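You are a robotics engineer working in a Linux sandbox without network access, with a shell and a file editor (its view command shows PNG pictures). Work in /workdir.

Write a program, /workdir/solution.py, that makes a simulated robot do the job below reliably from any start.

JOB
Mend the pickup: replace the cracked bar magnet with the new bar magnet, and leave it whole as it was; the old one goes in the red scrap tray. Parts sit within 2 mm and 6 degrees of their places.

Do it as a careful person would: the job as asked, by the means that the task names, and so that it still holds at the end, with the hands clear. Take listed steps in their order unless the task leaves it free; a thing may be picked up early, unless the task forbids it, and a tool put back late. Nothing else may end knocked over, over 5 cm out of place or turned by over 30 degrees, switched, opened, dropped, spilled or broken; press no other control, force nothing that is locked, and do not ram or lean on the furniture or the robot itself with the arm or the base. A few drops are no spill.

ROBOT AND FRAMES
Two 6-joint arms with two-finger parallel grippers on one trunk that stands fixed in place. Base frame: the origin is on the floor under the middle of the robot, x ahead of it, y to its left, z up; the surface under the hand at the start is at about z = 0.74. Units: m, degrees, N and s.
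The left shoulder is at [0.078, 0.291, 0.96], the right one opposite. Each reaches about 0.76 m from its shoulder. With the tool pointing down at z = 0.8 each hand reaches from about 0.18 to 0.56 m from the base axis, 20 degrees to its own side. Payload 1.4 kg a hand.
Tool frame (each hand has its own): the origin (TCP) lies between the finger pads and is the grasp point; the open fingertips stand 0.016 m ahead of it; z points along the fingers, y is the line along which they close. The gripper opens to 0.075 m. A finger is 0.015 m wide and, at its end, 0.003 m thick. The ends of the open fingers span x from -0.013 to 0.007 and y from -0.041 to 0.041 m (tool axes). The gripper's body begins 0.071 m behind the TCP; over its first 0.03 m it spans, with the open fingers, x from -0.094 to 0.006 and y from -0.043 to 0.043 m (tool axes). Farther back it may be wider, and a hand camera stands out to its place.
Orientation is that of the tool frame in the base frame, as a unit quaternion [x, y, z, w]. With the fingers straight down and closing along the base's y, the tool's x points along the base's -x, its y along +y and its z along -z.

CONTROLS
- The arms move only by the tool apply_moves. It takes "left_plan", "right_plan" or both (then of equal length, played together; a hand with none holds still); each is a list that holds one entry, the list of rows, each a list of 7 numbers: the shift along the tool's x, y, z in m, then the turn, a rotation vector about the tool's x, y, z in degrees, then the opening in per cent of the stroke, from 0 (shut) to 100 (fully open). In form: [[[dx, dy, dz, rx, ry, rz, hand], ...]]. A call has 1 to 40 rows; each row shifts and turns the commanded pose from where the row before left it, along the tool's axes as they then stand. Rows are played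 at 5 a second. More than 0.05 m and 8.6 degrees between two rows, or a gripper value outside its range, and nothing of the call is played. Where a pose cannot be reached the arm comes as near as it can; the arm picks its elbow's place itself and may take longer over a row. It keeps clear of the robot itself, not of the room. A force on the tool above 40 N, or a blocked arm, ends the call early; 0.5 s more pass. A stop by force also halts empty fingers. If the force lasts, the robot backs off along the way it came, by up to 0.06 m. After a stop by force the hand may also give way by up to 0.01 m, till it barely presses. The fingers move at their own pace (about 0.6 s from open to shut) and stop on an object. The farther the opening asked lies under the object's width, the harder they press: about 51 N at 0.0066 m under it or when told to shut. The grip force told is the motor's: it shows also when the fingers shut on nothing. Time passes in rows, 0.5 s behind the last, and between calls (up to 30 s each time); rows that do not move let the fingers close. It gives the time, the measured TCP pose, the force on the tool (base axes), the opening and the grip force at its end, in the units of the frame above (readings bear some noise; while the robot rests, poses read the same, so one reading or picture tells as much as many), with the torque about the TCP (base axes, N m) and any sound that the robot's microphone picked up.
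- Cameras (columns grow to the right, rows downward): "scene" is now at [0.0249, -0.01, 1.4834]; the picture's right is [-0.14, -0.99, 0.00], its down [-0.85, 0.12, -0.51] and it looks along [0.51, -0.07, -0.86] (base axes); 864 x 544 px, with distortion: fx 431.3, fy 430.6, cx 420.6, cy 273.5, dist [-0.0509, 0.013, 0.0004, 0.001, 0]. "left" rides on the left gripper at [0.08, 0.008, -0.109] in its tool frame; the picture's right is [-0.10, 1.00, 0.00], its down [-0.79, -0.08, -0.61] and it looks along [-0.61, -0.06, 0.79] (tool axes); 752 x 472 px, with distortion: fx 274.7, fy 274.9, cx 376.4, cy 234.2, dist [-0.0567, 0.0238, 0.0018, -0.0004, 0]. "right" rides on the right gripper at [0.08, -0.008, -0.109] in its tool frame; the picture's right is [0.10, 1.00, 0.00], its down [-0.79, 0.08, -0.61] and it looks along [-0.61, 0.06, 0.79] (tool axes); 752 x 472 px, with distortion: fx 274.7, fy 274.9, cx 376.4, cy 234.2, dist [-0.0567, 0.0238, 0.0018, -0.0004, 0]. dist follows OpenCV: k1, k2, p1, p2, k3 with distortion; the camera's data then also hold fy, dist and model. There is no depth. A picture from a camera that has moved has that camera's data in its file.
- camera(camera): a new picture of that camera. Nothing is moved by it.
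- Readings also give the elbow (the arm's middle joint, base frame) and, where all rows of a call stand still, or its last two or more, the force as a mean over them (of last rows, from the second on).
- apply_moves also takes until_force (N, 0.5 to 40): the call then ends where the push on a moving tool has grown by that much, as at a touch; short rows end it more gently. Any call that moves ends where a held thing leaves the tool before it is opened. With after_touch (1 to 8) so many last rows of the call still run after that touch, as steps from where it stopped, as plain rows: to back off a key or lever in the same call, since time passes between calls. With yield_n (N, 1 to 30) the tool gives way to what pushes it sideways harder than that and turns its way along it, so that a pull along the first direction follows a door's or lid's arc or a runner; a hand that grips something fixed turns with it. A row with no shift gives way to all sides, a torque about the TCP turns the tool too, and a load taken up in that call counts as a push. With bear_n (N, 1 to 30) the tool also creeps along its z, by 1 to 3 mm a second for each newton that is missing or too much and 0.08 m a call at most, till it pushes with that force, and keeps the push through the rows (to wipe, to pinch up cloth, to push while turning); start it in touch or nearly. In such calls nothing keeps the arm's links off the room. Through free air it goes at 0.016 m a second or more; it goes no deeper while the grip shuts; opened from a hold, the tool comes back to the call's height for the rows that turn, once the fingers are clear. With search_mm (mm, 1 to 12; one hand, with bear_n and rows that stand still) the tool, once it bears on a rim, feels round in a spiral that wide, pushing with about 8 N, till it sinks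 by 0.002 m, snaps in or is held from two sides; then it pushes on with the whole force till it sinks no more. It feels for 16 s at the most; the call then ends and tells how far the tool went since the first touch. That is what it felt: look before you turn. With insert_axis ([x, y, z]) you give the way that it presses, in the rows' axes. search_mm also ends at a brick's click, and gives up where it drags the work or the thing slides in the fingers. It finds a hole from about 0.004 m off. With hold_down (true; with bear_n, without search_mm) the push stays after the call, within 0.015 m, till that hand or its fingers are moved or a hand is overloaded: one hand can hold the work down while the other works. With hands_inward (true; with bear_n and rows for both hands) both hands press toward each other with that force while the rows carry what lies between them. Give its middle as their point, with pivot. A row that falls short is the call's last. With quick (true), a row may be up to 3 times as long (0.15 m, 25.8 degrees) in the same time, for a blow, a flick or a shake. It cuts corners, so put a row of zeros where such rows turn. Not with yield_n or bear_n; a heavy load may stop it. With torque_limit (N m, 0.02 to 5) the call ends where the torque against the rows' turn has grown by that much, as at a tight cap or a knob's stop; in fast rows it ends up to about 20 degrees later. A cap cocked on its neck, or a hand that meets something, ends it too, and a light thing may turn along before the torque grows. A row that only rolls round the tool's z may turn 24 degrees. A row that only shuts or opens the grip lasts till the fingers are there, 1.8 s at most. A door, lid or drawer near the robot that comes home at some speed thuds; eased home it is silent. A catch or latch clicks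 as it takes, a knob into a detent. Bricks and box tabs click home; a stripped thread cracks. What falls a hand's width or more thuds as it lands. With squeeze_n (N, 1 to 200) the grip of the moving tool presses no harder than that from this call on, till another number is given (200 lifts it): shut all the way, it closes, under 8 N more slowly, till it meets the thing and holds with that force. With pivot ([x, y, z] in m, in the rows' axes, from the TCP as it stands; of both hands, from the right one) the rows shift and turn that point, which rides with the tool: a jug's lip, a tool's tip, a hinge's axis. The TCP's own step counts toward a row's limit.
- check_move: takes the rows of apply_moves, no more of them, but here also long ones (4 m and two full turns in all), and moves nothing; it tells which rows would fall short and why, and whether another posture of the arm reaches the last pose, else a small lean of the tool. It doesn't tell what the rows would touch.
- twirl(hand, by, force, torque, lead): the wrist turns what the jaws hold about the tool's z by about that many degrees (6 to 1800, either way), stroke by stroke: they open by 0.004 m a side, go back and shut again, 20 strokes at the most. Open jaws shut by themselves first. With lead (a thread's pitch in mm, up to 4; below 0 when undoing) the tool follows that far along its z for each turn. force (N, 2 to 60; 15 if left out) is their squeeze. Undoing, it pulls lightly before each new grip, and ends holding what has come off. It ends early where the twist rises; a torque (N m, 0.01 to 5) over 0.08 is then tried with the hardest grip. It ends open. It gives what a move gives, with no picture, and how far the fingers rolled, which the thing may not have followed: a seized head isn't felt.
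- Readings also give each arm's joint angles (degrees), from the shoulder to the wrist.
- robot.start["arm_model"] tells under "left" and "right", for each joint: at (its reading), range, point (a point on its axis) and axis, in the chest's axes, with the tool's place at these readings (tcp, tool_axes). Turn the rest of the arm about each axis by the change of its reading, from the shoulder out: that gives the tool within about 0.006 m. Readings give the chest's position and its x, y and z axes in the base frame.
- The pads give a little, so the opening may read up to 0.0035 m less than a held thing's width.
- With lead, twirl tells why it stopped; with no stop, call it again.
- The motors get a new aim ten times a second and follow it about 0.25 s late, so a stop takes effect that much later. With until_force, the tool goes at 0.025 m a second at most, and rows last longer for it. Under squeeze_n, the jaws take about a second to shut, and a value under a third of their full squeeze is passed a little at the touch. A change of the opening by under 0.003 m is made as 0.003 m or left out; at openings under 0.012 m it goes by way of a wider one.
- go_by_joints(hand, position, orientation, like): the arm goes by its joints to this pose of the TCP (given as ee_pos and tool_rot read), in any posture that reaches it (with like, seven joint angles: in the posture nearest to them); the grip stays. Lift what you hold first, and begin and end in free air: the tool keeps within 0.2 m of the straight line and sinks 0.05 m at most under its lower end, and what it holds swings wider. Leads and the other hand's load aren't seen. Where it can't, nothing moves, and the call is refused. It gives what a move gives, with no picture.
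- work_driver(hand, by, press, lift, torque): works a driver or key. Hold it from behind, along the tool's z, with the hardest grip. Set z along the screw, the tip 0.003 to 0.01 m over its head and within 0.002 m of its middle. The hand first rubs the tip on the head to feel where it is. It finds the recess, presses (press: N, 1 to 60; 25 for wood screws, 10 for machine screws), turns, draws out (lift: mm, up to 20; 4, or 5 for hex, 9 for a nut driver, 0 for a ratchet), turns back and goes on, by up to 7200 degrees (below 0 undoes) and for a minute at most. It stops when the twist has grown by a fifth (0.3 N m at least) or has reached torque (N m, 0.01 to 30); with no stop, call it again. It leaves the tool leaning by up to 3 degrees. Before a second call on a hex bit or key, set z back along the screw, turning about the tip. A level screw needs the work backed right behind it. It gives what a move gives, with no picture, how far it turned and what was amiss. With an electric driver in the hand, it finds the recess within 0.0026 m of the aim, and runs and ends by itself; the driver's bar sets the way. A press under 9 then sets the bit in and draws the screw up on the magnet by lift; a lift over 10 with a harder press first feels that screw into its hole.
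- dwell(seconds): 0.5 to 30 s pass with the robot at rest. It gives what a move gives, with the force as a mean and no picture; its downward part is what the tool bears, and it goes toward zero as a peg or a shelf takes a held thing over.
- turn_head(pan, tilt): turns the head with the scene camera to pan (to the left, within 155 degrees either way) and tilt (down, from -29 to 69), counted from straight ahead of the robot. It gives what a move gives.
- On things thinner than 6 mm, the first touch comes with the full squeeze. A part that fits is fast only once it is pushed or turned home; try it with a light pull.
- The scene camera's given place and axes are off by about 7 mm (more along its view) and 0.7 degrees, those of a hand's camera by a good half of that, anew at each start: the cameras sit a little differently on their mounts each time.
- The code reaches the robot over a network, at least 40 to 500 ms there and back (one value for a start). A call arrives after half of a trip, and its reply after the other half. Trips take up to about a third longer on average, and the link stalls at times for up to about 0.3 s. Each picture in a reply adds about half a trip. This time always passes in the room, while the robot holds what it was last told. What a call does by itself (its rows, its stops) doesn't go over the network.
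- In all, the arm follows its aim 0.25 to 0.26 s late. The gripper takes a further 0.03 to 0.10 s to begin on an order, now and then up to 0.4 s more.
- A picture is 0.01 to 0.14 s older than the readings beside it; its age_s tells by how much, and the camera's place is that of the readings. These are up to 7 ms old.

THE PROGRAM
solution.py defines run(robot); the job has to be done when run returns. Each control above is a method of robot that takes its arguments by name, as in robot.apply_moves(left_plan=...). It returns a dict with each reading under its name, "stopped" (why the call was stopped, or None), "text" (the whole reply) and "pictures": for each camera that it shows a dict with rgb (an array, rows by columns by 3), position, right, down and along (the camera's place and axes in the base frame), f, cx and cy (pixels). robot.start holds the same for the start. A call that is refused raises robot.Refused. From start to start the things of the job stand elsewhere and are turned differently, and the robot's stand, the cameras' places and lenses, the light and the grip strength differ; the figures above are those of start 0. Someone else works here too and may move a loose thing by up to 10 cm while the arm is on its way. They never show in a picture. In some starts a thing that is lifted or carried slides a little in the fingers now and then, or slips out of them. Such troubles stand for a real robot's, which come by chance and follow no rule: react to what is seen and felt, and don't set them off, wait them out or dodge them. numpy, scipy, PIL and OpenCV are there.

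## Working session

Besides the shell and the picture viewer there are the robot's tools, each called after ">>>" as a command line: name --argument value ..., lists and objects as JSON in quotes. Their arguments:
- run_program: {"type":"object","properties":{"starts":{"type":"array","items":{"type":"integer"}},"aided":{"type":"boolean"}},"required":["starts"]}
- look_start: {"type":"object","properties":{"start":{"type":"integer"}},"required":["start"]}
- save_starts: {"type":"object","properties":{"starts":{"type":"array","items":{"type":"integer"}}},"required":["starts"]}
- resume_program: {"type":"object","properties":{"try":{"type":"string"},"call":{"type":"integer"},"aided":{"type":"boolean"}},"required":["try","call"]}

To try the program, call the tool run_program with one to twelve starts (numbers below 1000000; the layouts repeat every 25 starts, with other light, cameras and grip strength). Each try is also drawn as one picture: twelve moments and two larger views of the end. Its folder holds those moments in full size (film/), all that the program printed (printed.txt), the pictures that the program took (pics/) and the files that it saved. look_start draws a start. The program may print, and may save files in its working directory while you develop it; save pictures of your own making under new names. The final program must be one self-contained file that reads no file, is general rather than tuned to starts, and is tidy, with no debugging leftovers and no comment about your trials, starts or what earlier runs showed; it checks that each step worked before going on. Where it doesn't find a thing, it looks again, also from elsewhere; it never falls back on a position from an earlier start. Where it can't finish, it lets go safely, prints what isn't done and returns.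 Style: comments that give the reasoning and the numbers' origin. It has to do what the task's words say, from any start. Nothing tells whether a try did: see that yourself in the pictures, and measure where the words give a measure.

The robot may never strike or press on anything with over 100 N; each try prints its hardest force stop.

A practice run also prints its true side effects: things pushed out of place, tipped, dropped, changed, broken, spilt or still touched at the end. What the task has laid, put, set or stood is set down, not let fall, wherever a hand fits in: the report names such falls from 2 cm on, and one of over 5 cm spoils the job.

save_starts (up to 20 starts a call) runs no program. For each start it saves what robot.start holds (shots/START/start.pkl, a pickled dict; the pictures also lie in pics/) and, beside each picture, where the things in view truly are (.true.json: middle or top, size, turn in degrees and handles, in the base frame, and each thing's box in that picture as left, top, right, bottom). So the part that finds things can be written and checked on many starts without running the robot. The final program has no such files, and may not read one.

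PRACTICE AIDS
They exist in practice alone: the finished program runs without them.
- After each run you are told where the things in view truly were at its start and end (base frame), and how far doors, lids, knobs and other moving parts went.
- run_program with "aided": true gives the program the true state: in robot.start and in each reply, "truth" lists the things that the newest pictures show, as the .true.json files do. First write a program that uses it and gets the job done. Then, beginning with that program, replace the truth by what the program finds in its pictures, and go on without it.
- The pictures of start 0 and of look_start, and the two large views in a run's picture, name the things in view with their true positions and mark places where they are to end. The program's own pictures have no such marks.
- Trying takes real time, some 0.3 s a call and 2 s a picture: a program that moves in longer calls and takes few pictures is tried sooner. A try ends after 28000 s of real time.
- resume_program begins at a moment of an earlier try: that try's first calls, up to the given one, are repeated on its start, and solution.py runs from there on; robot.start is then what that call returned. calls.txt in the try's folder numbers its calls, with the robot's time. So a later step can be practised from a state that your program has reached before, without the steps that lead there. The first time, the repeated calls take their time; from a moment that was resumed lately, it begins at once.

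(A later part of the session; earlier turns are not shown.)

```bash
cd /workdir; cat src/e_survey.py src/f_bench.py
```

```text
# ---------------------------------------------------------------- things on the table, by their colours

class Survey:
    """A picture, sorted by colour and searched for things that lie on the table."""

    CELL = 2 * MM
    ORIGIN = np.array([0.05, -0.6])  # the map covers all that the arms can reach
    SIZE = (450, 650)
    CELLS = np.indices(SIZE).reshape(2, -1).T * CELL + ORIGIN

    def __init__(self, picture, whole_table=False):
        self.picture = picture
        red, green, blue = cv2.split(cv2.GaussianBlur(picture.rgb, (0, 0), 0.7) + 4)
        warmth, yellow, light = np.log(2 * red / (green + blue)), np.log(green / blue), red + green + blue
        # The teal table top fills most of the space before the robot; other colours are taken against it.
        grid = np.mgrid[:picture.size[0]:6, :picture.size[1]:6].reshape(2, -1).T
        ahead = tuple(grid[(np.abs(picture.on_level(grid, TABLE) - (0.48, 0.05)) < (0.18, 0.35)).all(1)].T[::-1])
        warmth = warmth - np.percentile(warmth[ahead], 20)
        yellow = yellow - np.median(yellow[ahead][warmth[ahead] < 0.1])
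        self.light = light = light / np.median(light[ahead][warmth[ahead] < 0.1])
        # In warmth, grey then lies at 0.3 to 0.45, cream at 0.5 to 0.6, the board's wood at 0.8 and red at 1.1.
        self.bare = (warmth < 0.15) & (light > 0.3) & (light < 1.7)
        self.other = ~self.bare
        if whole_table:  # then the room round it is left out
            self.other &= self.filled(cv2.convexHull(cv2.findNonZero(self.largest(self.bare).astype(np.uint8))))
        self.red = self.other & (warmth > 0.65) & (yellow < 0.23)
        self.dull = self.other & ~self.red
        plain = self.other & (warmth < 0.69)
        self.cream = plain & ((yellow > 0.17) | (red > 254))  # overexposed, it turns white
        self.grey = plain & (~self.cream | (light < 0.6) & (yellow < 0.25))  # rust is as yellow, but darker
        self.tint = warmth + yellow  # under 0.36 for the new magnet, over 0.48 for the rusty one
        self.unclaimed = np.ones(light.shape, bool)
        for shape, pose, margin in picture.in_front:
            self.claim(shape, pose, 1 + int(margin * picture.focal[0] / norm((pose - picture.pose)[:3, 3])))

    @staticmethod
    def largest(mask):
        mask = cv2.morphologyEx(mask.astype(np.uint8), cv2.MORPH_OPEN, np.ones((5, 5)))
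        _, labels, stats, _ = cv2.connectedComponentsWithStats(mask, connectivity=4)
        return labels == 1 + stats[1:, cv2.CC_STAT_AREA].argmax()

    def pixels(self, pose, points):
        """The rows and columns at which these points show."""
        return tuple(np.clip(self.picture.project(pose, points).round(), 0, self.picture.size - 1).astype(int).T[::-1])

    def filled(self, outline, grow=0):
        inside = cv2.fillConvexPoly(np.zeros(self.light.shape, np.uint8), outline, 1)
        return cv2.dilate(inside, np.ones((2 * grow + 1,) * 2)) > 0

    def silhouette(self, corners, pose, grow=0):
        return self.filled(cv2.convexHull(self.picture.project(pose, corners).round().astype(np.int32)), grow)

    def colour(self, name):
        return self.cream if name == "cover" else self.grey & (self.light < (0.85 if name == "bobbin" else 1.15))

    def claim(self, shape, pose, grow=1):
        for low, high, _ in shape.pieces:
            self.unclaimed &= ~self.silhouette(np.r_[low, high], pose, grow)

    def along(self, values, pose, shape):
        """The values along the middle line of a part's top."""
        return values[self.pixels(pose, np.linspace((-0.022, 0, shape.size[2]), (0.022, 0, shape.size[2]), 60))]

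    def from_above(self, mask, height=0.0):
        """A mask of the picture as a map (rows along x, columns along y) at a height over the table."""
        pixels = self.picture.project(np.eye(4), np.c_[self.CELLS, np.full(len(self.CELLS), TABLE + height)])
        return cv2.remap(mask.astype(np.float32), pixels.reshape(*self.SIZE, 2).astype(np.float32), None,
                         cv2.INTER_LINEAR)

    def patches(self, mask, half_x, half_y, height, count, near=None):
        """The poses at which an oblong of this size is best filled by the mask, with the table round it."""
        filled = self.from_above(mask & self.unclaimed, height)
        empty = self.from_above(self.bare + 0.6 * (self.other & ~mask), height)
        reach = int((np.hypot(half_x, half_y) + 0.02) / self.CELL)
        x, y = np.mgrid[-reach:reach + 1, -reach:reach + 1] * self.CELL
        best, yaws = np.zeros(self.SIZE), np.zeros(self.SIZE)
        for yaw in np.arange(-180, 0, 6) * DEG:
            out = np.maximum(np.abs(x * np.cos(yaw) + y * np.sin(yaw)) - half_x,
                             np.abs(y * np.cos(yaw) - x * np.sin(yaw)) - half_y)
            inside, around = out < 0, (out > 0.004) & (out < 0.014)
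            score = (cv2.filter2D(filled, -1, inside / inside.sum())
                     * (0.2 + 0.8 * cv2.filter2D(empty, -1, around / around.sum())))
            yaws[score > best] = yaw
            best = np.maximum(best, score)
        if near is not None:
            best *= (norm(self.CELLS - near, axis=1) < 0.12).reshape(self.SIZE)
        found = []
        while len(found) < count and best.max() > 0.25:
            cell = np.unravel_index(best.argmax(), self.SIZE)
            found.append((flat(*(self.ORIGIN + np.multiply(cell, self.CELL)), yaws[cell]), best.max()))
            cv2.circle(best, (int(cell[1]), int(cell[0])), int(half_x / self.CELL), 0, -1)
        return found

    def find(self, shape, mask, least=0.55):
        """The pose of an upright thing of this shape and colour, or None; its pixels then count as taken."""
        half_x, half_y, height = shape.size
        doubt = spread(8, 6, 0.5, 0.2, 0.2, 4)
        if shape is LEAFLET:  # only the strip along its front foot lies near the table
            half_y, height, doubt = 0.02, 0, spread(12, 12, 5, 0.4, 0.4, 2)
        best, best_merit = None, 0
        for pose, fill in self.patches(mask, half_x, half_y, min(height, 0.03) / 2, 3):
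            if pose[:2, 1] @ pose[:2, 3] < 0:  # y is to point away from the robot
                pose = turned(pose, 2)
            pose, match = self.picture.locate(shape, pose, doubt, 30)
            if match > least and match * fill > best_merit:
                best, best_merit = levelled(pose), match * fill
        if best is not None:
            self.claim(shape, best)
        return best

    def overlap(self, shape, pose, mask):
        """The shares of the shape's silhouette, and of a band round it, that the mask covers."""
        inside, near, far = (self.silhouette(shape.corners, pose, grow) & self.unclaimed for grow in (0, 2, 7))
        return [mask[area].sum() / (1 + area.sum()) for area in (inside, far & ~near)]

    def fallen(self, name, mask, near):
        """Guesses at a part that has fallen: which way up it lies, its pose, whether level, and how well it fits."""
        leaning = [(0, 0), (30, 0), (-30, 0), (0, 25), (0, -25)]
        starts = [(UPRIGHT, 0, tilt) for tilt in leaning] + [(ON_SIDE, quarters, (0, 0)) for quarters in (0, 2)]
        if name == "cover":  # the others have the same outline upside down
            starts += [(UPSIDE_DOWN, 0, tilt) for tilt in leaning]
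        for spot, _ in self.patches(mask, *PARTS[name][UPRIGHT].size[:2], 0.015, 3, near):
            for way, quarters, tilt in starts:
                shape, level = PARTS[name][way], not any(tilt)
                pose = turned(spot, quarters) @ frame((0, 0, 0 if level else 0.015), np.r_[tilt, 0] * DEG)
                doubt = spread(9, 9, 1.5, 1, 1, 7) if level else spread(9, 9, 9, 12, 12, 7)
                pose, match = self.picture.locate(shape, self.picture.locate(shape, pose, doubt, 25)[0], doubt / 2.5, 15)
                inside, around = self.overlap(shape, pose, mask)
                yield way, levelled(pose) if level else pose, level, match * inside * (1 - around / 2)


# ---------------------------------------------------------------- what is where, and how to get at it

STEEP = 70 * DEG  # a part that is being turned over is stood on its end at this angle
TIPPED = 50 * DEG  # one on its side is tipped so far; the cover, the tallest, falls over from 38 degrees on


class Grasp:
    """One way to hold a part, or to press on its top: with which arm, and the tool's pose in the part's frame."""

    def __init__(self, arm, shape, quarters, lean, offset, on_top):
        self.arm, self.shape, self.lean, self.offset, self.on_top = arm, shape, lean, offset, on_top
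        self.by_ends = quarters % 2 == 1
        # The fingertips go 13 mm down the part's sides, which for the magnet and the bobbin is all the way.
        self.tips = shape.size[2] if on_top else max(0.7 * MM, shape.size[2] - 13 * MM)
        # A fingertip's lowest corner lies 16 mm ahead of the TCP and 6.4 mm toward the camera.
        height = self.tips + 16 * MM * np.cos(lean) + 6.4 * MM * np.sin(lean)
        self.pose = turned(frame((offset, 0, 0)), quarters) @ tool_pose((-10 * MM * np.sin(lean), 0, height), 0, lean)
        self.looks = HELD_COVER if shape is COVER else shape
        self.width = 2 * shape.size[0 if self.by_ends else 1]
        # Round the magnet the fingers open only so far that their tips stay over the 30 mm baseplate.
        self.opening = 0 if on_top else self.width + (9 if shape is MAGNET else 14) * MM
        # Flat pads leave a part free only to slide along them and to turn about their common axis.
        self.free = np.array((0, 1, 1, 1, 0, 0) if self.by_ends else (1, 0, 1, 0, 1, 0))
        self.slide = np.where(self.free, spread(*[1.5] * 6), spread(0.25, 0.25, 0.25, 0.4, 0.4, 0.4))
        hand = whole_hand(self.opening).points[::4]
        self.outline = apply(self.pose, hand)
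        self.floor = TABLE + np.where(hand[:, 2] > -0.02, -5, 8) * MM  # only the fingertips may meet the table


@cache
def grasps(arm, shape, on_top=False):
    """An arm's grasps: in the middle, toward either end, and by the ends if the fingers open that far."""
    aside = 0.55 * shape.size[0]
    ways = [(0, 0)] + [(0, aside), (0, -aside)] * (not on_top) + [(1, 0)] * int(on_top or shape.size[0] < 0.03)
    return [Grasp(arm, shape, quarters + half, lean * DEG, offset, on_top)
            for quarters, offset in ways for half in (0, 2) for lean in range(10, 46, 5)]


class Bench:
    """The places of all things, and plans to move a part among them."""

    def __init__(self, arms):
        self.arms = arms
        self.place = {"body": np.eye(4)}
        self.way = dict.fromkeys(PARTS, UPRIGHT)
        self.seated = [CRACKED, "bobbin", "cover"]  # the parts in the pickup, from the bottom up
        self.failures = Counter()  # how often each grasp has been tried in vain
        self.room = None  # a map of how far the bare table reaches round each spot

    def shape(self, name):
        return pickup(*self.seated) if name == "pickup" else THINGS.get(name) or PARTS[name][self.way[name]]

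    def seat(self, name):
        return raised(self.place["pickup"], SEATS[name])

    def loose(self):
        return [name for name in PARTS if name in self.place and name not in self.seated]

    def askew(self, name):
        """Whether a loose part lies on anything but the table."""
        return name not in self.seated and not np.allclose(self.place[name][2], (0, 0, 1, TABLE))

    def over(self, name, pose):
        return bool((np.abs((inv(self.place[name]) @ pose)[:2, 3]) < self.shape(name).size[:2]).all())

    def gap(self, points, *names):
        """The least distance of these points from all things but the named; seated parts count with the pickup."""
        return min(self.shape(name).distance(apply(inv(pose), points)) for name, pose in self.place.items()
                   if name not in names and name not in self.seated)

    def in_seat(self, name, pose):
        return norm((pose - self.seat(name))[:3, 3]) < MM

    def effort(self, name, grasp, pose):
        """How awkward it is to take or leave the part at this pose; infinite if it cannot be done."""
        tool, outline, nested = pose @ grasp.pose, apply(pose, grasp.outline), self.in_seat(name, pose)
        if (outline[:, 2] < grasp.floor).any() or (nested and (grasp.by_ends or grasp.offset)):
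            return np.inf
        angles = grasp.arm.reach(tool)
        if angles is None:
            return np.inf
        spare = np.abs(grasp.arm.limits - angles[:, None]).min()
        motor = apply(tool @ grasp.arm.motor(angles), MOTOR.points[::4])
        gap = min(self.gap(outline[grasp.outline[:, 2] > 4 * MM], name, "pickup" if nested else name),
                  # The wrist also has to get there from above, and its place is known half as well.
                  self.gap(np.r_[motor, motor + (0, 0, 0.05)], name) / 2)
        # The hand's seen pose may yet differ by some degrees and millimetres from the planned one.
        if spare < 8 or angles[2] < 33 or gap < 3 * MM:
            return np.inf
        # A nearly straight elbow or wrist moves the hand unevenly.
        lean, straight = grasp.lean / DEG, max(0, 55 - angles[2]) + max(0, 5 - angles[3])
        return (max(lean / 10, lean / 3 - 7) + (straight + max(0, 20 - spare)) / 4
                + max(0, 0.02 - gap) / (3 * MM) + 3 * bool(grasp.by_ends or grasp.offset) + self.failures[grasp])

    def options(self, name, poses, among=None, on_top=False):
        """For each grasp that serves at one of these poses: the least effort, and that pose; easiest first."""
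        found = {}
        for grasp in [g for arm in self.arms for g in grasps(arm, self.shape(name), on_top)] if among is None else among:
            effort, pose = min(((self.effort(name, grasp, pose), pose) for pose in poses),
                               key=lambda option: option[0], default=(np.inf, None))
            if effort < np.inf:
                found[grasp] = effort, pose
        return dict(sorted(found.items(), key=lambda item: item[1][0]))

    def rim(self, name):
        """Points round a part, 3 mm up."""
        half_x, half_y, _ = self.shape(name).size / MM
        rim = ring(half_x, half_y, 3, half_y)
        return np.vstack([rim + share * (np.roll(rim, 1, 0) - rim) for share in (0, 0.25, 0.5, 0.75)])

    def room_at(self, points):
        return self.room[tuple(((points[:, :2] - Survey.ORIGIN) / Survey.CELL).astype(int).T)].min()

    def free_spots(self, name, near, yaw, apart=10):
        """Poses on the table that leave room for the fingers round the part, the nearest first.

        They lie so many cells of the map apart."""
        rim = self.rim(name)
        cells = np.argwhere(self.room[::apart, ::apart] > 0.045) * apart * Survey.CELL + Survey.ORIGIN
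        for x, y in cells[norm(cells - near, axis=1).argsort()]:
            points = apply(flat(x, y, yaw), rim)
            if self.room_at(points) > 0.03 and self.gap(points, name) > (0.028 if name in (NEW, CRACKED) else 0.035):
                yield flat(x, y, yaw)

    def middle_spots(self, name, count):
        """Free spots where both arms reach well, at all headings."""
        return [spot for yaw in np.arange(8) * np.pi / 4
                for spot in islice(self.free_spots(name, np.array([0.38, 0.0]), yaw, 15), count)]

    def goals(self, name, target, takes):
        """The poses at which a part may be left in the "pickup", in the "tray" or on the "table"."""
        half_x, half_y, height = self.shape(name).size
        if target == "pickup":  # only the magnet is the same either way round
            return [turned(self.seat(name), quarters) for quarters in ((0, 2) if name == NEW else (0,))]
        if target == "tray":
            return [turned(raised(self.place["tray"], 4 * MM), eighths / 2) for eighths in range(8)]
        if target == "upright":  # tilted about an edge, so that the part comes down on its underside at the spot
            if self.way[name] == ON_SIDE:
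                tilt = frame((0, -height / 2, 0), (-TIPPED, 0, 0)) @ frame((0, -half_y, 0))
            else:
                tilt = frame((half_x, 0, 0), (0, STEEP - np.pi, 0)) @ frame((half_x, 0, -height))
            return [turned(spot @ tilt, quarters) for spot in self.middle_spots(name, 5)
                    for quarters in ((0,) if self.way[name] == ON_SIDE else (0, 2))]
        # Toward the arm's own side, so that the middle stays free for passing things between the hands.
        pose, easiest = self.place[name], list(takes)[:12]
        near = pose[:2, 3] + (-0.08, 0.12 if all(grasp.arm.hand == "left" for grasp in easiest[:1]) else -0.12)
        return list(islice((spot for spot in self.free_spots(name, near, heading(pose))
                            if any(self.effort(name, grasp, spot) < 5 + 3 * bool(grasp.offset) for grasp in easiest)), 6))

    def plan(self, name, target, held=None):
        """The grasp and the goal for bringing a part to its target, or None.

        Where no grasp serves well at both ends, the goal is a spot on the table from which one does."""
        takes = {held: (0, None)} if held else self.options(name, [self.place[name]])
        if not takes:
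            return None
        leaves = self.options(name, self.goals(name, target, takes), takes if target == "table" else None)
        plans = [(takes[grasp][0] + leaves[grasp][0], grasp, leaves[grasp][1]) for grasp in takes if grasp in leaves]
        if not any(effort < 9 for effort, _, _ in plans):
            takes, leaves = ({grasp: options[grasp][0] for grasp in list(options)[:8]} for options in (takes, leaves))
            for spot in self.middle_spots(name, 12):
                there = self.options(name, [spot], [*takes, *leaves])
                onward = 0 if target == "table" else min(
                    (leaves[grasp] + there[grasp][0] for grasp in leaves if grasp in there), default=np.inf)
                plans += [(takes[grasp] + there[grasp][0] + onward, grasp, spot)
                          for grasp in takes if grasp in there and onward < np.inf]
        return min(plans, key=lambda plan: plan[0])[1:] if plans else None

    def plan_drag(self, name):
        """How to press on a part that no grasp gets at, and the shift that drags it clear of the other things."""
        pose, rim = self.place[name], self.rim(name)
        presses, plans = list(self.options(name, [pose], on_top=True).items())[:6], []
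        for eighths in np.arange(16) / 2:
            way = turned(self.place["pickup"], eighths / 2)[:3, 0]
            shifts = [frame(way * length) for length in np.arange(0, 0.1, 0.005)]
            gaps = [self.gap(apply(shift @ levelled(pose), rim), name) for shift in shifts]
            for k, shift in enumerate(shifts):
                if gaps[k] < min(gaps[0], 2 * MM) - MM:
                    break
                if k > 4 and k % 2 and self.room_at((shift @ pose)[None, :3, 3]) > 0.01:
                    plans += [(effort + self.effort(name, press, shift @ pose) + k / 4 - min(gaps[k], 0.03) / (2 * MM),
                               press, shift) for press, (effort, _) in presses]
        effort, *plan = min(plans, key=lambda plan: plan[0], default=[np.inf])
        if effort == np.inf:
            raise Trouble(f"neither hand can get at the {name}")
        return plan

    def route(self, arm, goal, outline, *names):
        """The ways up, across and down to the goal, as low as the things in between allow.

        The way across may bow toward the robot, to keep the wrist off the sill."""
        best, widest = None, 2 * MM
        for height in np.arange(0.02, 0.2, 0.01):
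            start, end = (raised(pose, max(0, TABLE + height - apply(pose, outline)[:, 2].min()))
                          for pose in (arm.pose, goal))
            up, last = arm.line(arm.pose, start, arm.angles), arm.reach(end)
            down = None if up is None or last is None else arm.line(end, goal, last)
            if down is None:
                continue
            straight = np.linspace(up[-1], last, 4 + int(np.abs(last - up[-1]).max() / 2))
            bow = np.sin(np.linspace(0, np.pi, len(straight)))[:, None] * (0, -5, 8, -3, 0, 0)
            for across in (straight, straight + bow):
                swept = np.vstack([apply(arm.corrected(arm.forward(angles)[0]),
                                         np.r_[outline, apply(arm.motor(angles), MOTOR.points[::4])])
                                   for angles in across])
                gap = min(swept[:, 2].min() - TABLE, self.gap(swept[swept[:, 2] < TABLE + 0.3], *names))
                if gap > widest:
                    best, widest = [way for way in (up, across, down) if len(way) > 1], gap + 0.5 * MM
                if gap > 0.015:  # on its way the arm strays by up to about a centimetre
                    return best
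        if best is None:
            raise Trouble(f"there is no clear way for the {arm.hand} hand")
        return best
```

```bash
cd /workdir; sed -n 1,290p src/g_job.py
```

```text
# ---------------------------------------------------------------- the job

SQUEEZE = 20  # N: holds the cover against its snap, and is gentle on the winding and the cracked magnet
FAR = spread(10, 10, 8, 2.5, 2.5, 3)  # how far a thing may be from where a hand expects it after a long move
NEAR = spread(2.5, 2.5, 2.5, 1, 1, 1)  # and after a short one


class Job:
    def __init__(self, robot):
        self.robot = robot
        self.arms = [Arm(robot, "left"), Arm(robot, "right")]
        self.bench = Bench(self.arms)
        self.held = None  # the name of the part in a hand, its grasp, and its pose in the tool frame
        self.sighted = set()  # which arm has seen which thing from close by
        self.unsure = {}  # the parts that may lie in any way, each with the pose at which it was last known
        self.missed = set()  # the things that a hand has once failed to see
        self.snapped = False  # whether the cover was heard to snap on

    def doubt(self, name):
        """The part is to be looked for before the work goes on."""
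        self.unsure.setdefault(name, self.bench.place[name])
        if name in self.bench.seated:
            self.bench.seated.remove(name)

    # ------------------------------------------------------------ getting about

    @staticmethod
    def aside(arm):
        """Where an arm is out of the head's view of the table, and out of the other arm's way."""
        return tool_pose((0.235, 0.35 if arm.hand == "left" else -0.35, 1.0), 0, 10 * DEG)

    def withdraw(self, but=None):
        for arm in self.arms:
            if arm is not but and norm((self.aside(arm) - arm.pose)[:3, 3]) > 0.05:
                self.travel(arm, self.aside(arm))

    def travel(self, arm, goal):
        outline, names = whole_hand(round(arm.opening, 3)).points[::4], []
        if self.held:
            name, grasp, hold = self.held
            outline, names = np.r_[outline, apply(hold, grasp.shape.points[::2])], [name]
        for way in self.bench.route(arm, goal, outline, *names):
            arm.follow(way)

    def landmark(self, pose, within):
        """The pickup or the tray, if it stands so near to this pose."""
        distance, name = min((norm((self.bench.place[name] - pose)[:2, 3]), name) for name in ("pickup", "tray"))
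        return name if distance < within else None

    def approach(self, arm, goal):
        """Travel; on a first visit to the pickup or the tray, stop short and learn how the hand stands there."""
        self.withdraw(but=arm)
        mark = self.landmark(goal, 0.05)
        if mark and (arm.hand, mark) not in self.sighted:
            self.travel(arm, frame(0.2 * (self.aside(arm) - goal)[:3, 3]) @ goal)
            self.sight(arm, self.see_held(arm) if self.held else arm.look(), mark, 1.5 * FAR)
        self.travel(arm, goal)

    @staticmethod
    def back_off(arm, distance):
        """Draw the hand up along its pads, so that they pass by what lies between them."""
        way = np.array([0, 0, 1.0]) - arm.pose[2, 1] * arm.pose[:3, 1]
        arm.retreat(distance * way / norm(way))

    # ------------------------------------------------------------ looking from the head

    def head_views(self):
        """Surveys of the table: straight on, and then from other angles for as long as they are asked for."""
        for pan, tilt in [(3, 56), (15, 50), (-12, 62)]:
            self.robot.turn_head(pan=pan, tilt=tilt)
            picture = Picture(self.robot.camera(camera="scene")["pictures"]["scene"])
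            for arm in self.arms:
                picture.in_front += [(whole_hand(0.075), arm.pose, 0.02), (MOTOR, arm.pose @ arm.motor(arm.angles), 0.02)]
            yield Survey(picture, whole_table=True)

    def find_all(self, view):
        """The poses of the things that the head sees on the table."""
        bench, found = self.bench, {}
        if "pickup" in bench.place:  # its board is screwed to the table
            view.claim(bench.shape("pickup"), bench.place["pickup"])
        else:
            found["pickup"] = view.find(bench.shape("pickup"), view.dull)
        found["leaflet"] = view.find(LEAFLET, view.other)
        found["tray"] = view.find(TRAY_OUTLINE, view.red, 0.3)  # nothing else is red
        # Parts that are believed to be in the pickup are sought too, but it takes a good match to overrule that.
        for name in "cover", "bobbin":
            least = 0.3 if name in self.unsure else 0.72 if name in bench.seated else 0.55
            found[name] = view.find(PARTS[name][UPRIGHT], view.colour(name), least)
        found["rest"] = view.find(REST, view.dull & (view.light > 1.1))
        magnets = sorted(((np.median(view.along(view.tint, pose, MAGNET)), pose) for _ in range(2)
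                          if (pose := view.find(MAGNET, view.colour(NEW), 0.75)) is not None), key=lambda magnet: magnet[0])
        rusty = 0.42 + 0.08 * ((NEW not in bench.seated) - (CRACKED in bench.loose()))
        names = [NEW, CRACKED] if len(magnets) == 2 else [CRACKED if tint > rusty else NEW for tint, _ in magnets]
        found.update(zip(names, (pose for _, pose in magnets)))
        return {name: pose for name, pose in found.items() if pose is not None}

    def survey(self):
        """Bring the places of all things up to date; a part that cannot be seen is left to a hand's camera."""
        bench = self.bench
        missing = {"pickup", "leaflet", "tray", "rest", NEW} - set(bench.place) | {"tray", *bench.loose()}
        for view in self.head_views():
            for name, pose in self.find_all(view).items():
                old = bench.place.get(name, pose)
                bench.place[name] = pose if name == "leaflet" else aligned(pose, old)
                missing.discard(name)
                if name in PARTS and (bench.way[name] != UPRIGHT or old[2, 3] != TABLE):
                    self.doubt(name)
            bare = cv2.morphologyEx(view.from_above(view.bare), cv2.MORPH_CLOSE, np.ones((4, 4))) > 0.5
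            bench.room = cv2.distanceTransform(np.pad(bare, 1).astype(np.uint8), cv2.DIST_L2, 5)[1:-1, 1:-1] * view.CELL
            if missing <= set(self.unsure):
                break
        if never_seen := {"pickup", "tray", NEW} & missing - set(bench.place):
            raise Trouble("the head's camera does not find the " + ", ".join(never_seen))
        for name in missing & set(PARTS):
            self.doubt(name)
        for name in bench.seated:
            bench.place[name] = bench.seat(name)
        if "sill" not in bench.place:
            bench.place["sill"] = view.picture.locate(SILL, bench.place["pickup"], spread(6, 6, 2, 0.3, 0.3, 1), 15)[0]

    # ------------------------------------------------------------ looking from a hand

    def sight(self, arm, picture, name, doubt):
        """Find a thing in a hand's picture, and learn from it how the hand truly stands."""
        shape, expected = self.bench.shape(name), self.bench.place[name]
        wider, colour = 2 * doubt, None
        if name in PARTS:  # by its edges alone, another part or an end of the board might pass for it
            view = Survey(picture)
            wider, colour = np.minimum(wider, FAR), (view.cream if name == "cover" else view.grey) | ~view.unclaimed
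        elif name == "pickup" and self.unsure:  # there is no telling what lies in it
            shape = BARE_BOARD
        tilts = (1, 1, 1, 0.05, 0.05, 1) if shape.size[1] < 8 * MM else 1  # so narrow a thing does not tell them
        pose, match = picture.locate(shape, expected, doubt * tilts, 100 if doubt[0] > 5 * MM else 10, colour)
        if match < 0.62:  # right fits mostly reach this; wrong ones stay under it
            again = picture.locate(shape, expected, wider * tilts, 200, colour)
            pose, match = max((pose, match), again, key=lambda fit: fit[1])
        # No hand is read 25 mm off in height.
        if match < 0.48 or abs((expected @ inv(pose) @ arm.pose - arm.reading)[2, 3]) > 0.025:
            if name in PARTS and name in self.missed:  # it has not merely been moved
                self.doubt(name)
            self.missed.add(name)
            raise Trouble(f"the {arm.hand} hand does not see the {name} where it was")
        # The pickup is fixed, and the tray is taken to be unless it is farther off than a hand can be.
        if name != "pickup" and (name != "tray" or norm((pose - expected)[:2, 3]) > 0.03):
            place = levelled(pose) @ inv(levelled(expected)) @ expected
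            self.bench.place[name] = np.vstack([place[:2], expected[2:]])
        arm.learn_pose(self.bench.place[name] @ inv(pose) @ arm.pose)
        picture.move(arm.pose @ arm.mount)
        self.sighted.add((arm.hand, name))

    def see_held(self, arm, close=False):
        """A picture from the hand that holds a part, from which the part's place in the fingers is kept up.

        Close over the pickup, which mirrors and hides the part, only a plain slide is believed."""
        name, grasp, hold = self.held
        picture, pose = arm.look(), arm.pose @ hold
        if abs(arm.opening - grasp.width) > 4.5 * MM:
            raise Trouble(f"the {name} is not in the fingers as it should be")
        match = picture.fit(grasp.looks, pose, pose, 0.02 * NEAR, (1.5,))[1]
        # One picture hardly tells a part's distance, so it is first taken to have sunk and swung by its weight.
        searches = [(np.minimum(2 * grasp.slide, spread(0.25, 0.25, 3, 3, 3, 0.4)), 15, 0.08),
                    (3 * grasp.slide, 45, 0.15)]
        for doubt, guesses, margin in searches[:1 if close else 2]:
            slid, better = picture.locate(grasp.looks, arm.pose @ hold, doubt, guesses)
            if better > max(match + margin, 0.62 if close else 0.45):
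                pose, match = slid, better
        self.held = name, grasp, inv(arm.pose) @ pose
        picture.in_front.append((grasp.shape, pose, 1.5 * MM))
        return picture

    def seen_in_seat(self, view, name):
        """How well a hand's view shows this part in its seat: over 0.45 if it is there, under 0.4 if not.

        Its colour counts for little, since the baseplate mirrors and the parts may glare."""
        shape = PARTS[name][UPRIGHT]
        pose, match = view.picture.locate(shape, self.bench.seat(name), spread(0.7, 0.7, 0.7, 0.5, 0.5, 1), 10)
        return match - 0.2 * (0.75 - view.overlap(shape, pose, view.colour(name))[0])

    def make_out(self, picture, name):
        """How well a hand's picture shows a fallen part, which way up that lies, and its pose."""
        bench, view = self.bench, Survey(picture)
        mask = view.colour(name).copy()
        for other in {"rest", *bench.loose()} & set(bench.place) - {name}:
            mask &= ~view.silhouette(bench.shape(other).corners, bench.place[other], 2)
        free = len(bench.seated) <= WHOLE.index(NEW if name == CRACKED else name)
        guesses = [(free * self.seen_in_seat(view, name), UPRIGHT, bench.seat(name))]
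        for way, pose, level, fit in view.fallen(name, mask, bench.place[name][:2, 3]):
            # Each half of it must rest on something, and to lie askew it must lean on something.
            points = PARTS[name][way].points
            halves = [apply(pose, points[points[:, axis] * side > 0]) for axis in (0, 1) for side in ENDS]
            rest = [min(half[:, 2].min() - TABLE, bench.gap(half, name)) for half in halves]
            if not level and bench.gap(apply(pose, points), name) > 5 * MM:
                continue
            back = inv(bench.place["pickup"])
            hidden = bench.shape("pickup").hides((back @ picture.pose)[:3, 3], apply(back @ pose, points), -2 * MM)
            if name == "bobbin" and way == UPRIGHT and np.ptp(view.along(view.light, pose, BOBBIN)) < 0.35:
                way = UPSIDE_DOWN  # its bright pole screws do not show
            merit = fit * (1 - hidden.mean()) + 0.1 * level - np.mean(np.square(rest)) / 0.012 ** 2
            guesses.append((merit, way, pose))
        return max(guesses, key=lambda guess: guess[0])

    def inspect(self, name):
        """Look from close by, and from more sides if need be, how a part has come to lie."""
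        bench, guesses = self.bench, []
        bench.way[name] = UPRIGHT
        for quarters in 1, 0:  # seen across its width, it shows best which way up it is
            for rough in bench.place[name], self.unsure[name]:
                above = turned(levelled(rough, TABLE + 0.09), quarters)
                views = list(bench.options(name, [above]))
                if not views or any(merit > 0.6 for merit, _, _ in guesses):
                    continue
                arm, bench.place[name] = views[0].arm, rough
                self.approach(arm, above @ views[0].pose)
                arm.set_opening(0.075)
                picture = arm.look()
                if mark := self.landmark(above, 0.13):
                    with suppress(Trouble):  # the part may hide it
                        self.sight(arm, picture, mark, FAR)
                guesses.append(self.make_out(picture, name))
        merit, way, pose = max(guesses, key=lambda guess: guess[0], default=(0, None, None))
        if merit < 0.3:
            self.unsure[name] = levelled(self.unsure[name]) @ frame((0.1, 0, 0), (0, 0, 2.4))  # next time from elsewhere
            raise Trouble(f"the {name} cannot be found")
        bench.way[name], bench.place[name] = way, aligned(pose, self.unsure.pop(name)) if way != ON_SIDE else pose
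        if bench.in_seat(name, pose):
            bench.seated.append(name)
        elif name == CRACKED and bench.over("tray", pose) and pose[2, 3] < TABLE + 0.015:
            del bench.place[name]


    # ------------------------------------------------------------ taking hold

    @staticmethod
    def steer(arm, look, goal, entry, aside):
        """Line the hand up, to within aside, for passing at the height entry over the pose that look() gives."""
        arm.poise(goal, arm.slanted(raised(goal, entry), 0.024))
        for step in range(14):
            goal = look()
            gate = raised(goal, entry)
            height = arm.pose[2, 3] - gate[2, 3]
            miss = norm((arm.slanted(gate, height) - arm.pose)[:2, 3])
            # A turn about the upright counts by what it does to a part's ends, 30 mm out.
            miss = np.hypot(miss, 0.03 * twist(goal @ inv(arm.pose))[5])
            if MM < height < 0.012 and miss < aside * (1 + step / 12):  # the longer it takes, the less is asked
                return goal
            # Steps that all lead downward keep the joints on one side of their play.
            drop = 9 * MM if miss < 2 * aside else 4 * MM
            arm.nudge(arm.slanted(gate, 0.014 if height < 4 * MM else max(height - drop, min(height, 6 * MM))))
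        raise Trouble(f"the {arm.hand} hand does not settle over its goal")

    def reach_for(self, name, grasp):
        """Bring the fingers to their place at a part; returns whether their tips stand on what it lies on."""
        arm, bench = grasp.arm, self.bench

        def look(doubt=NEAR):
            self.sight(arm, arm.look(), "pickup" if name in bench.seated else name, doubt)
            return bench.place[name] @ grasp.pose

        entry = grasp.shape.size[2] - grasp.tips - 2 * MM  # from there on, the part is between the fingertips
        planned = bench.place[name]
        arm.set_opening(grasp.opening)
        self.approach(arm, raised(planned @ grasp.pose, entry + 0.047))
        goal = look(FAR)
        if (norm((bench.place[name] - planned)[:2, 3]) > 0.025
                and bench.effort(name, grasp, bench.place[name]) > bench.effort(name, grasp, planned) + 2):
            raise Trouble(f"the {name} has been moved to where it has to be taken in another way")
        goal = self.steer(arm, look, goal, entry, 1.8 * MM)
        if grasp.on_top or (grasp.tips < MM and not (name == "bobbin" and name in bench.seated)):
            return arm.sink(goal, entry, 0.012) and not bench.askew(name)
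        blocked = arm.sink(goal, entry, -3 * MM)
        for _ in range(4):
            goal = look()
            if blocked or arm.pose[2, 3] - goal[2, 3] < 1.2 * MM:
                break
            arm.nudge(raised(goal, -MM))
        if arm.pose[2, 3] - goal[2, 3] > 6 * MM:
            raise Trouble(f"the fingers do not get down the sides of the {name}")
        return False

    def pick(self, name, grasp):
        arm, bench = grasp.arm, self.bench
        grounded = self.reach_for(name, grasp)
        arm.set_opening(0, squeeze_n=SQUEEZE)
        arm.relax()
        if abs(arm.opening - grasp.width) > 4 * MM:
            self.doubt(name)
            raise Trouble(f"the fingers missed the {name}")
        if name in bench.seated:
            self.sight(arm, arm.look(), "pickup", NEAR)
        # The pads have centred the part; along them it lies as it was last seen.
```

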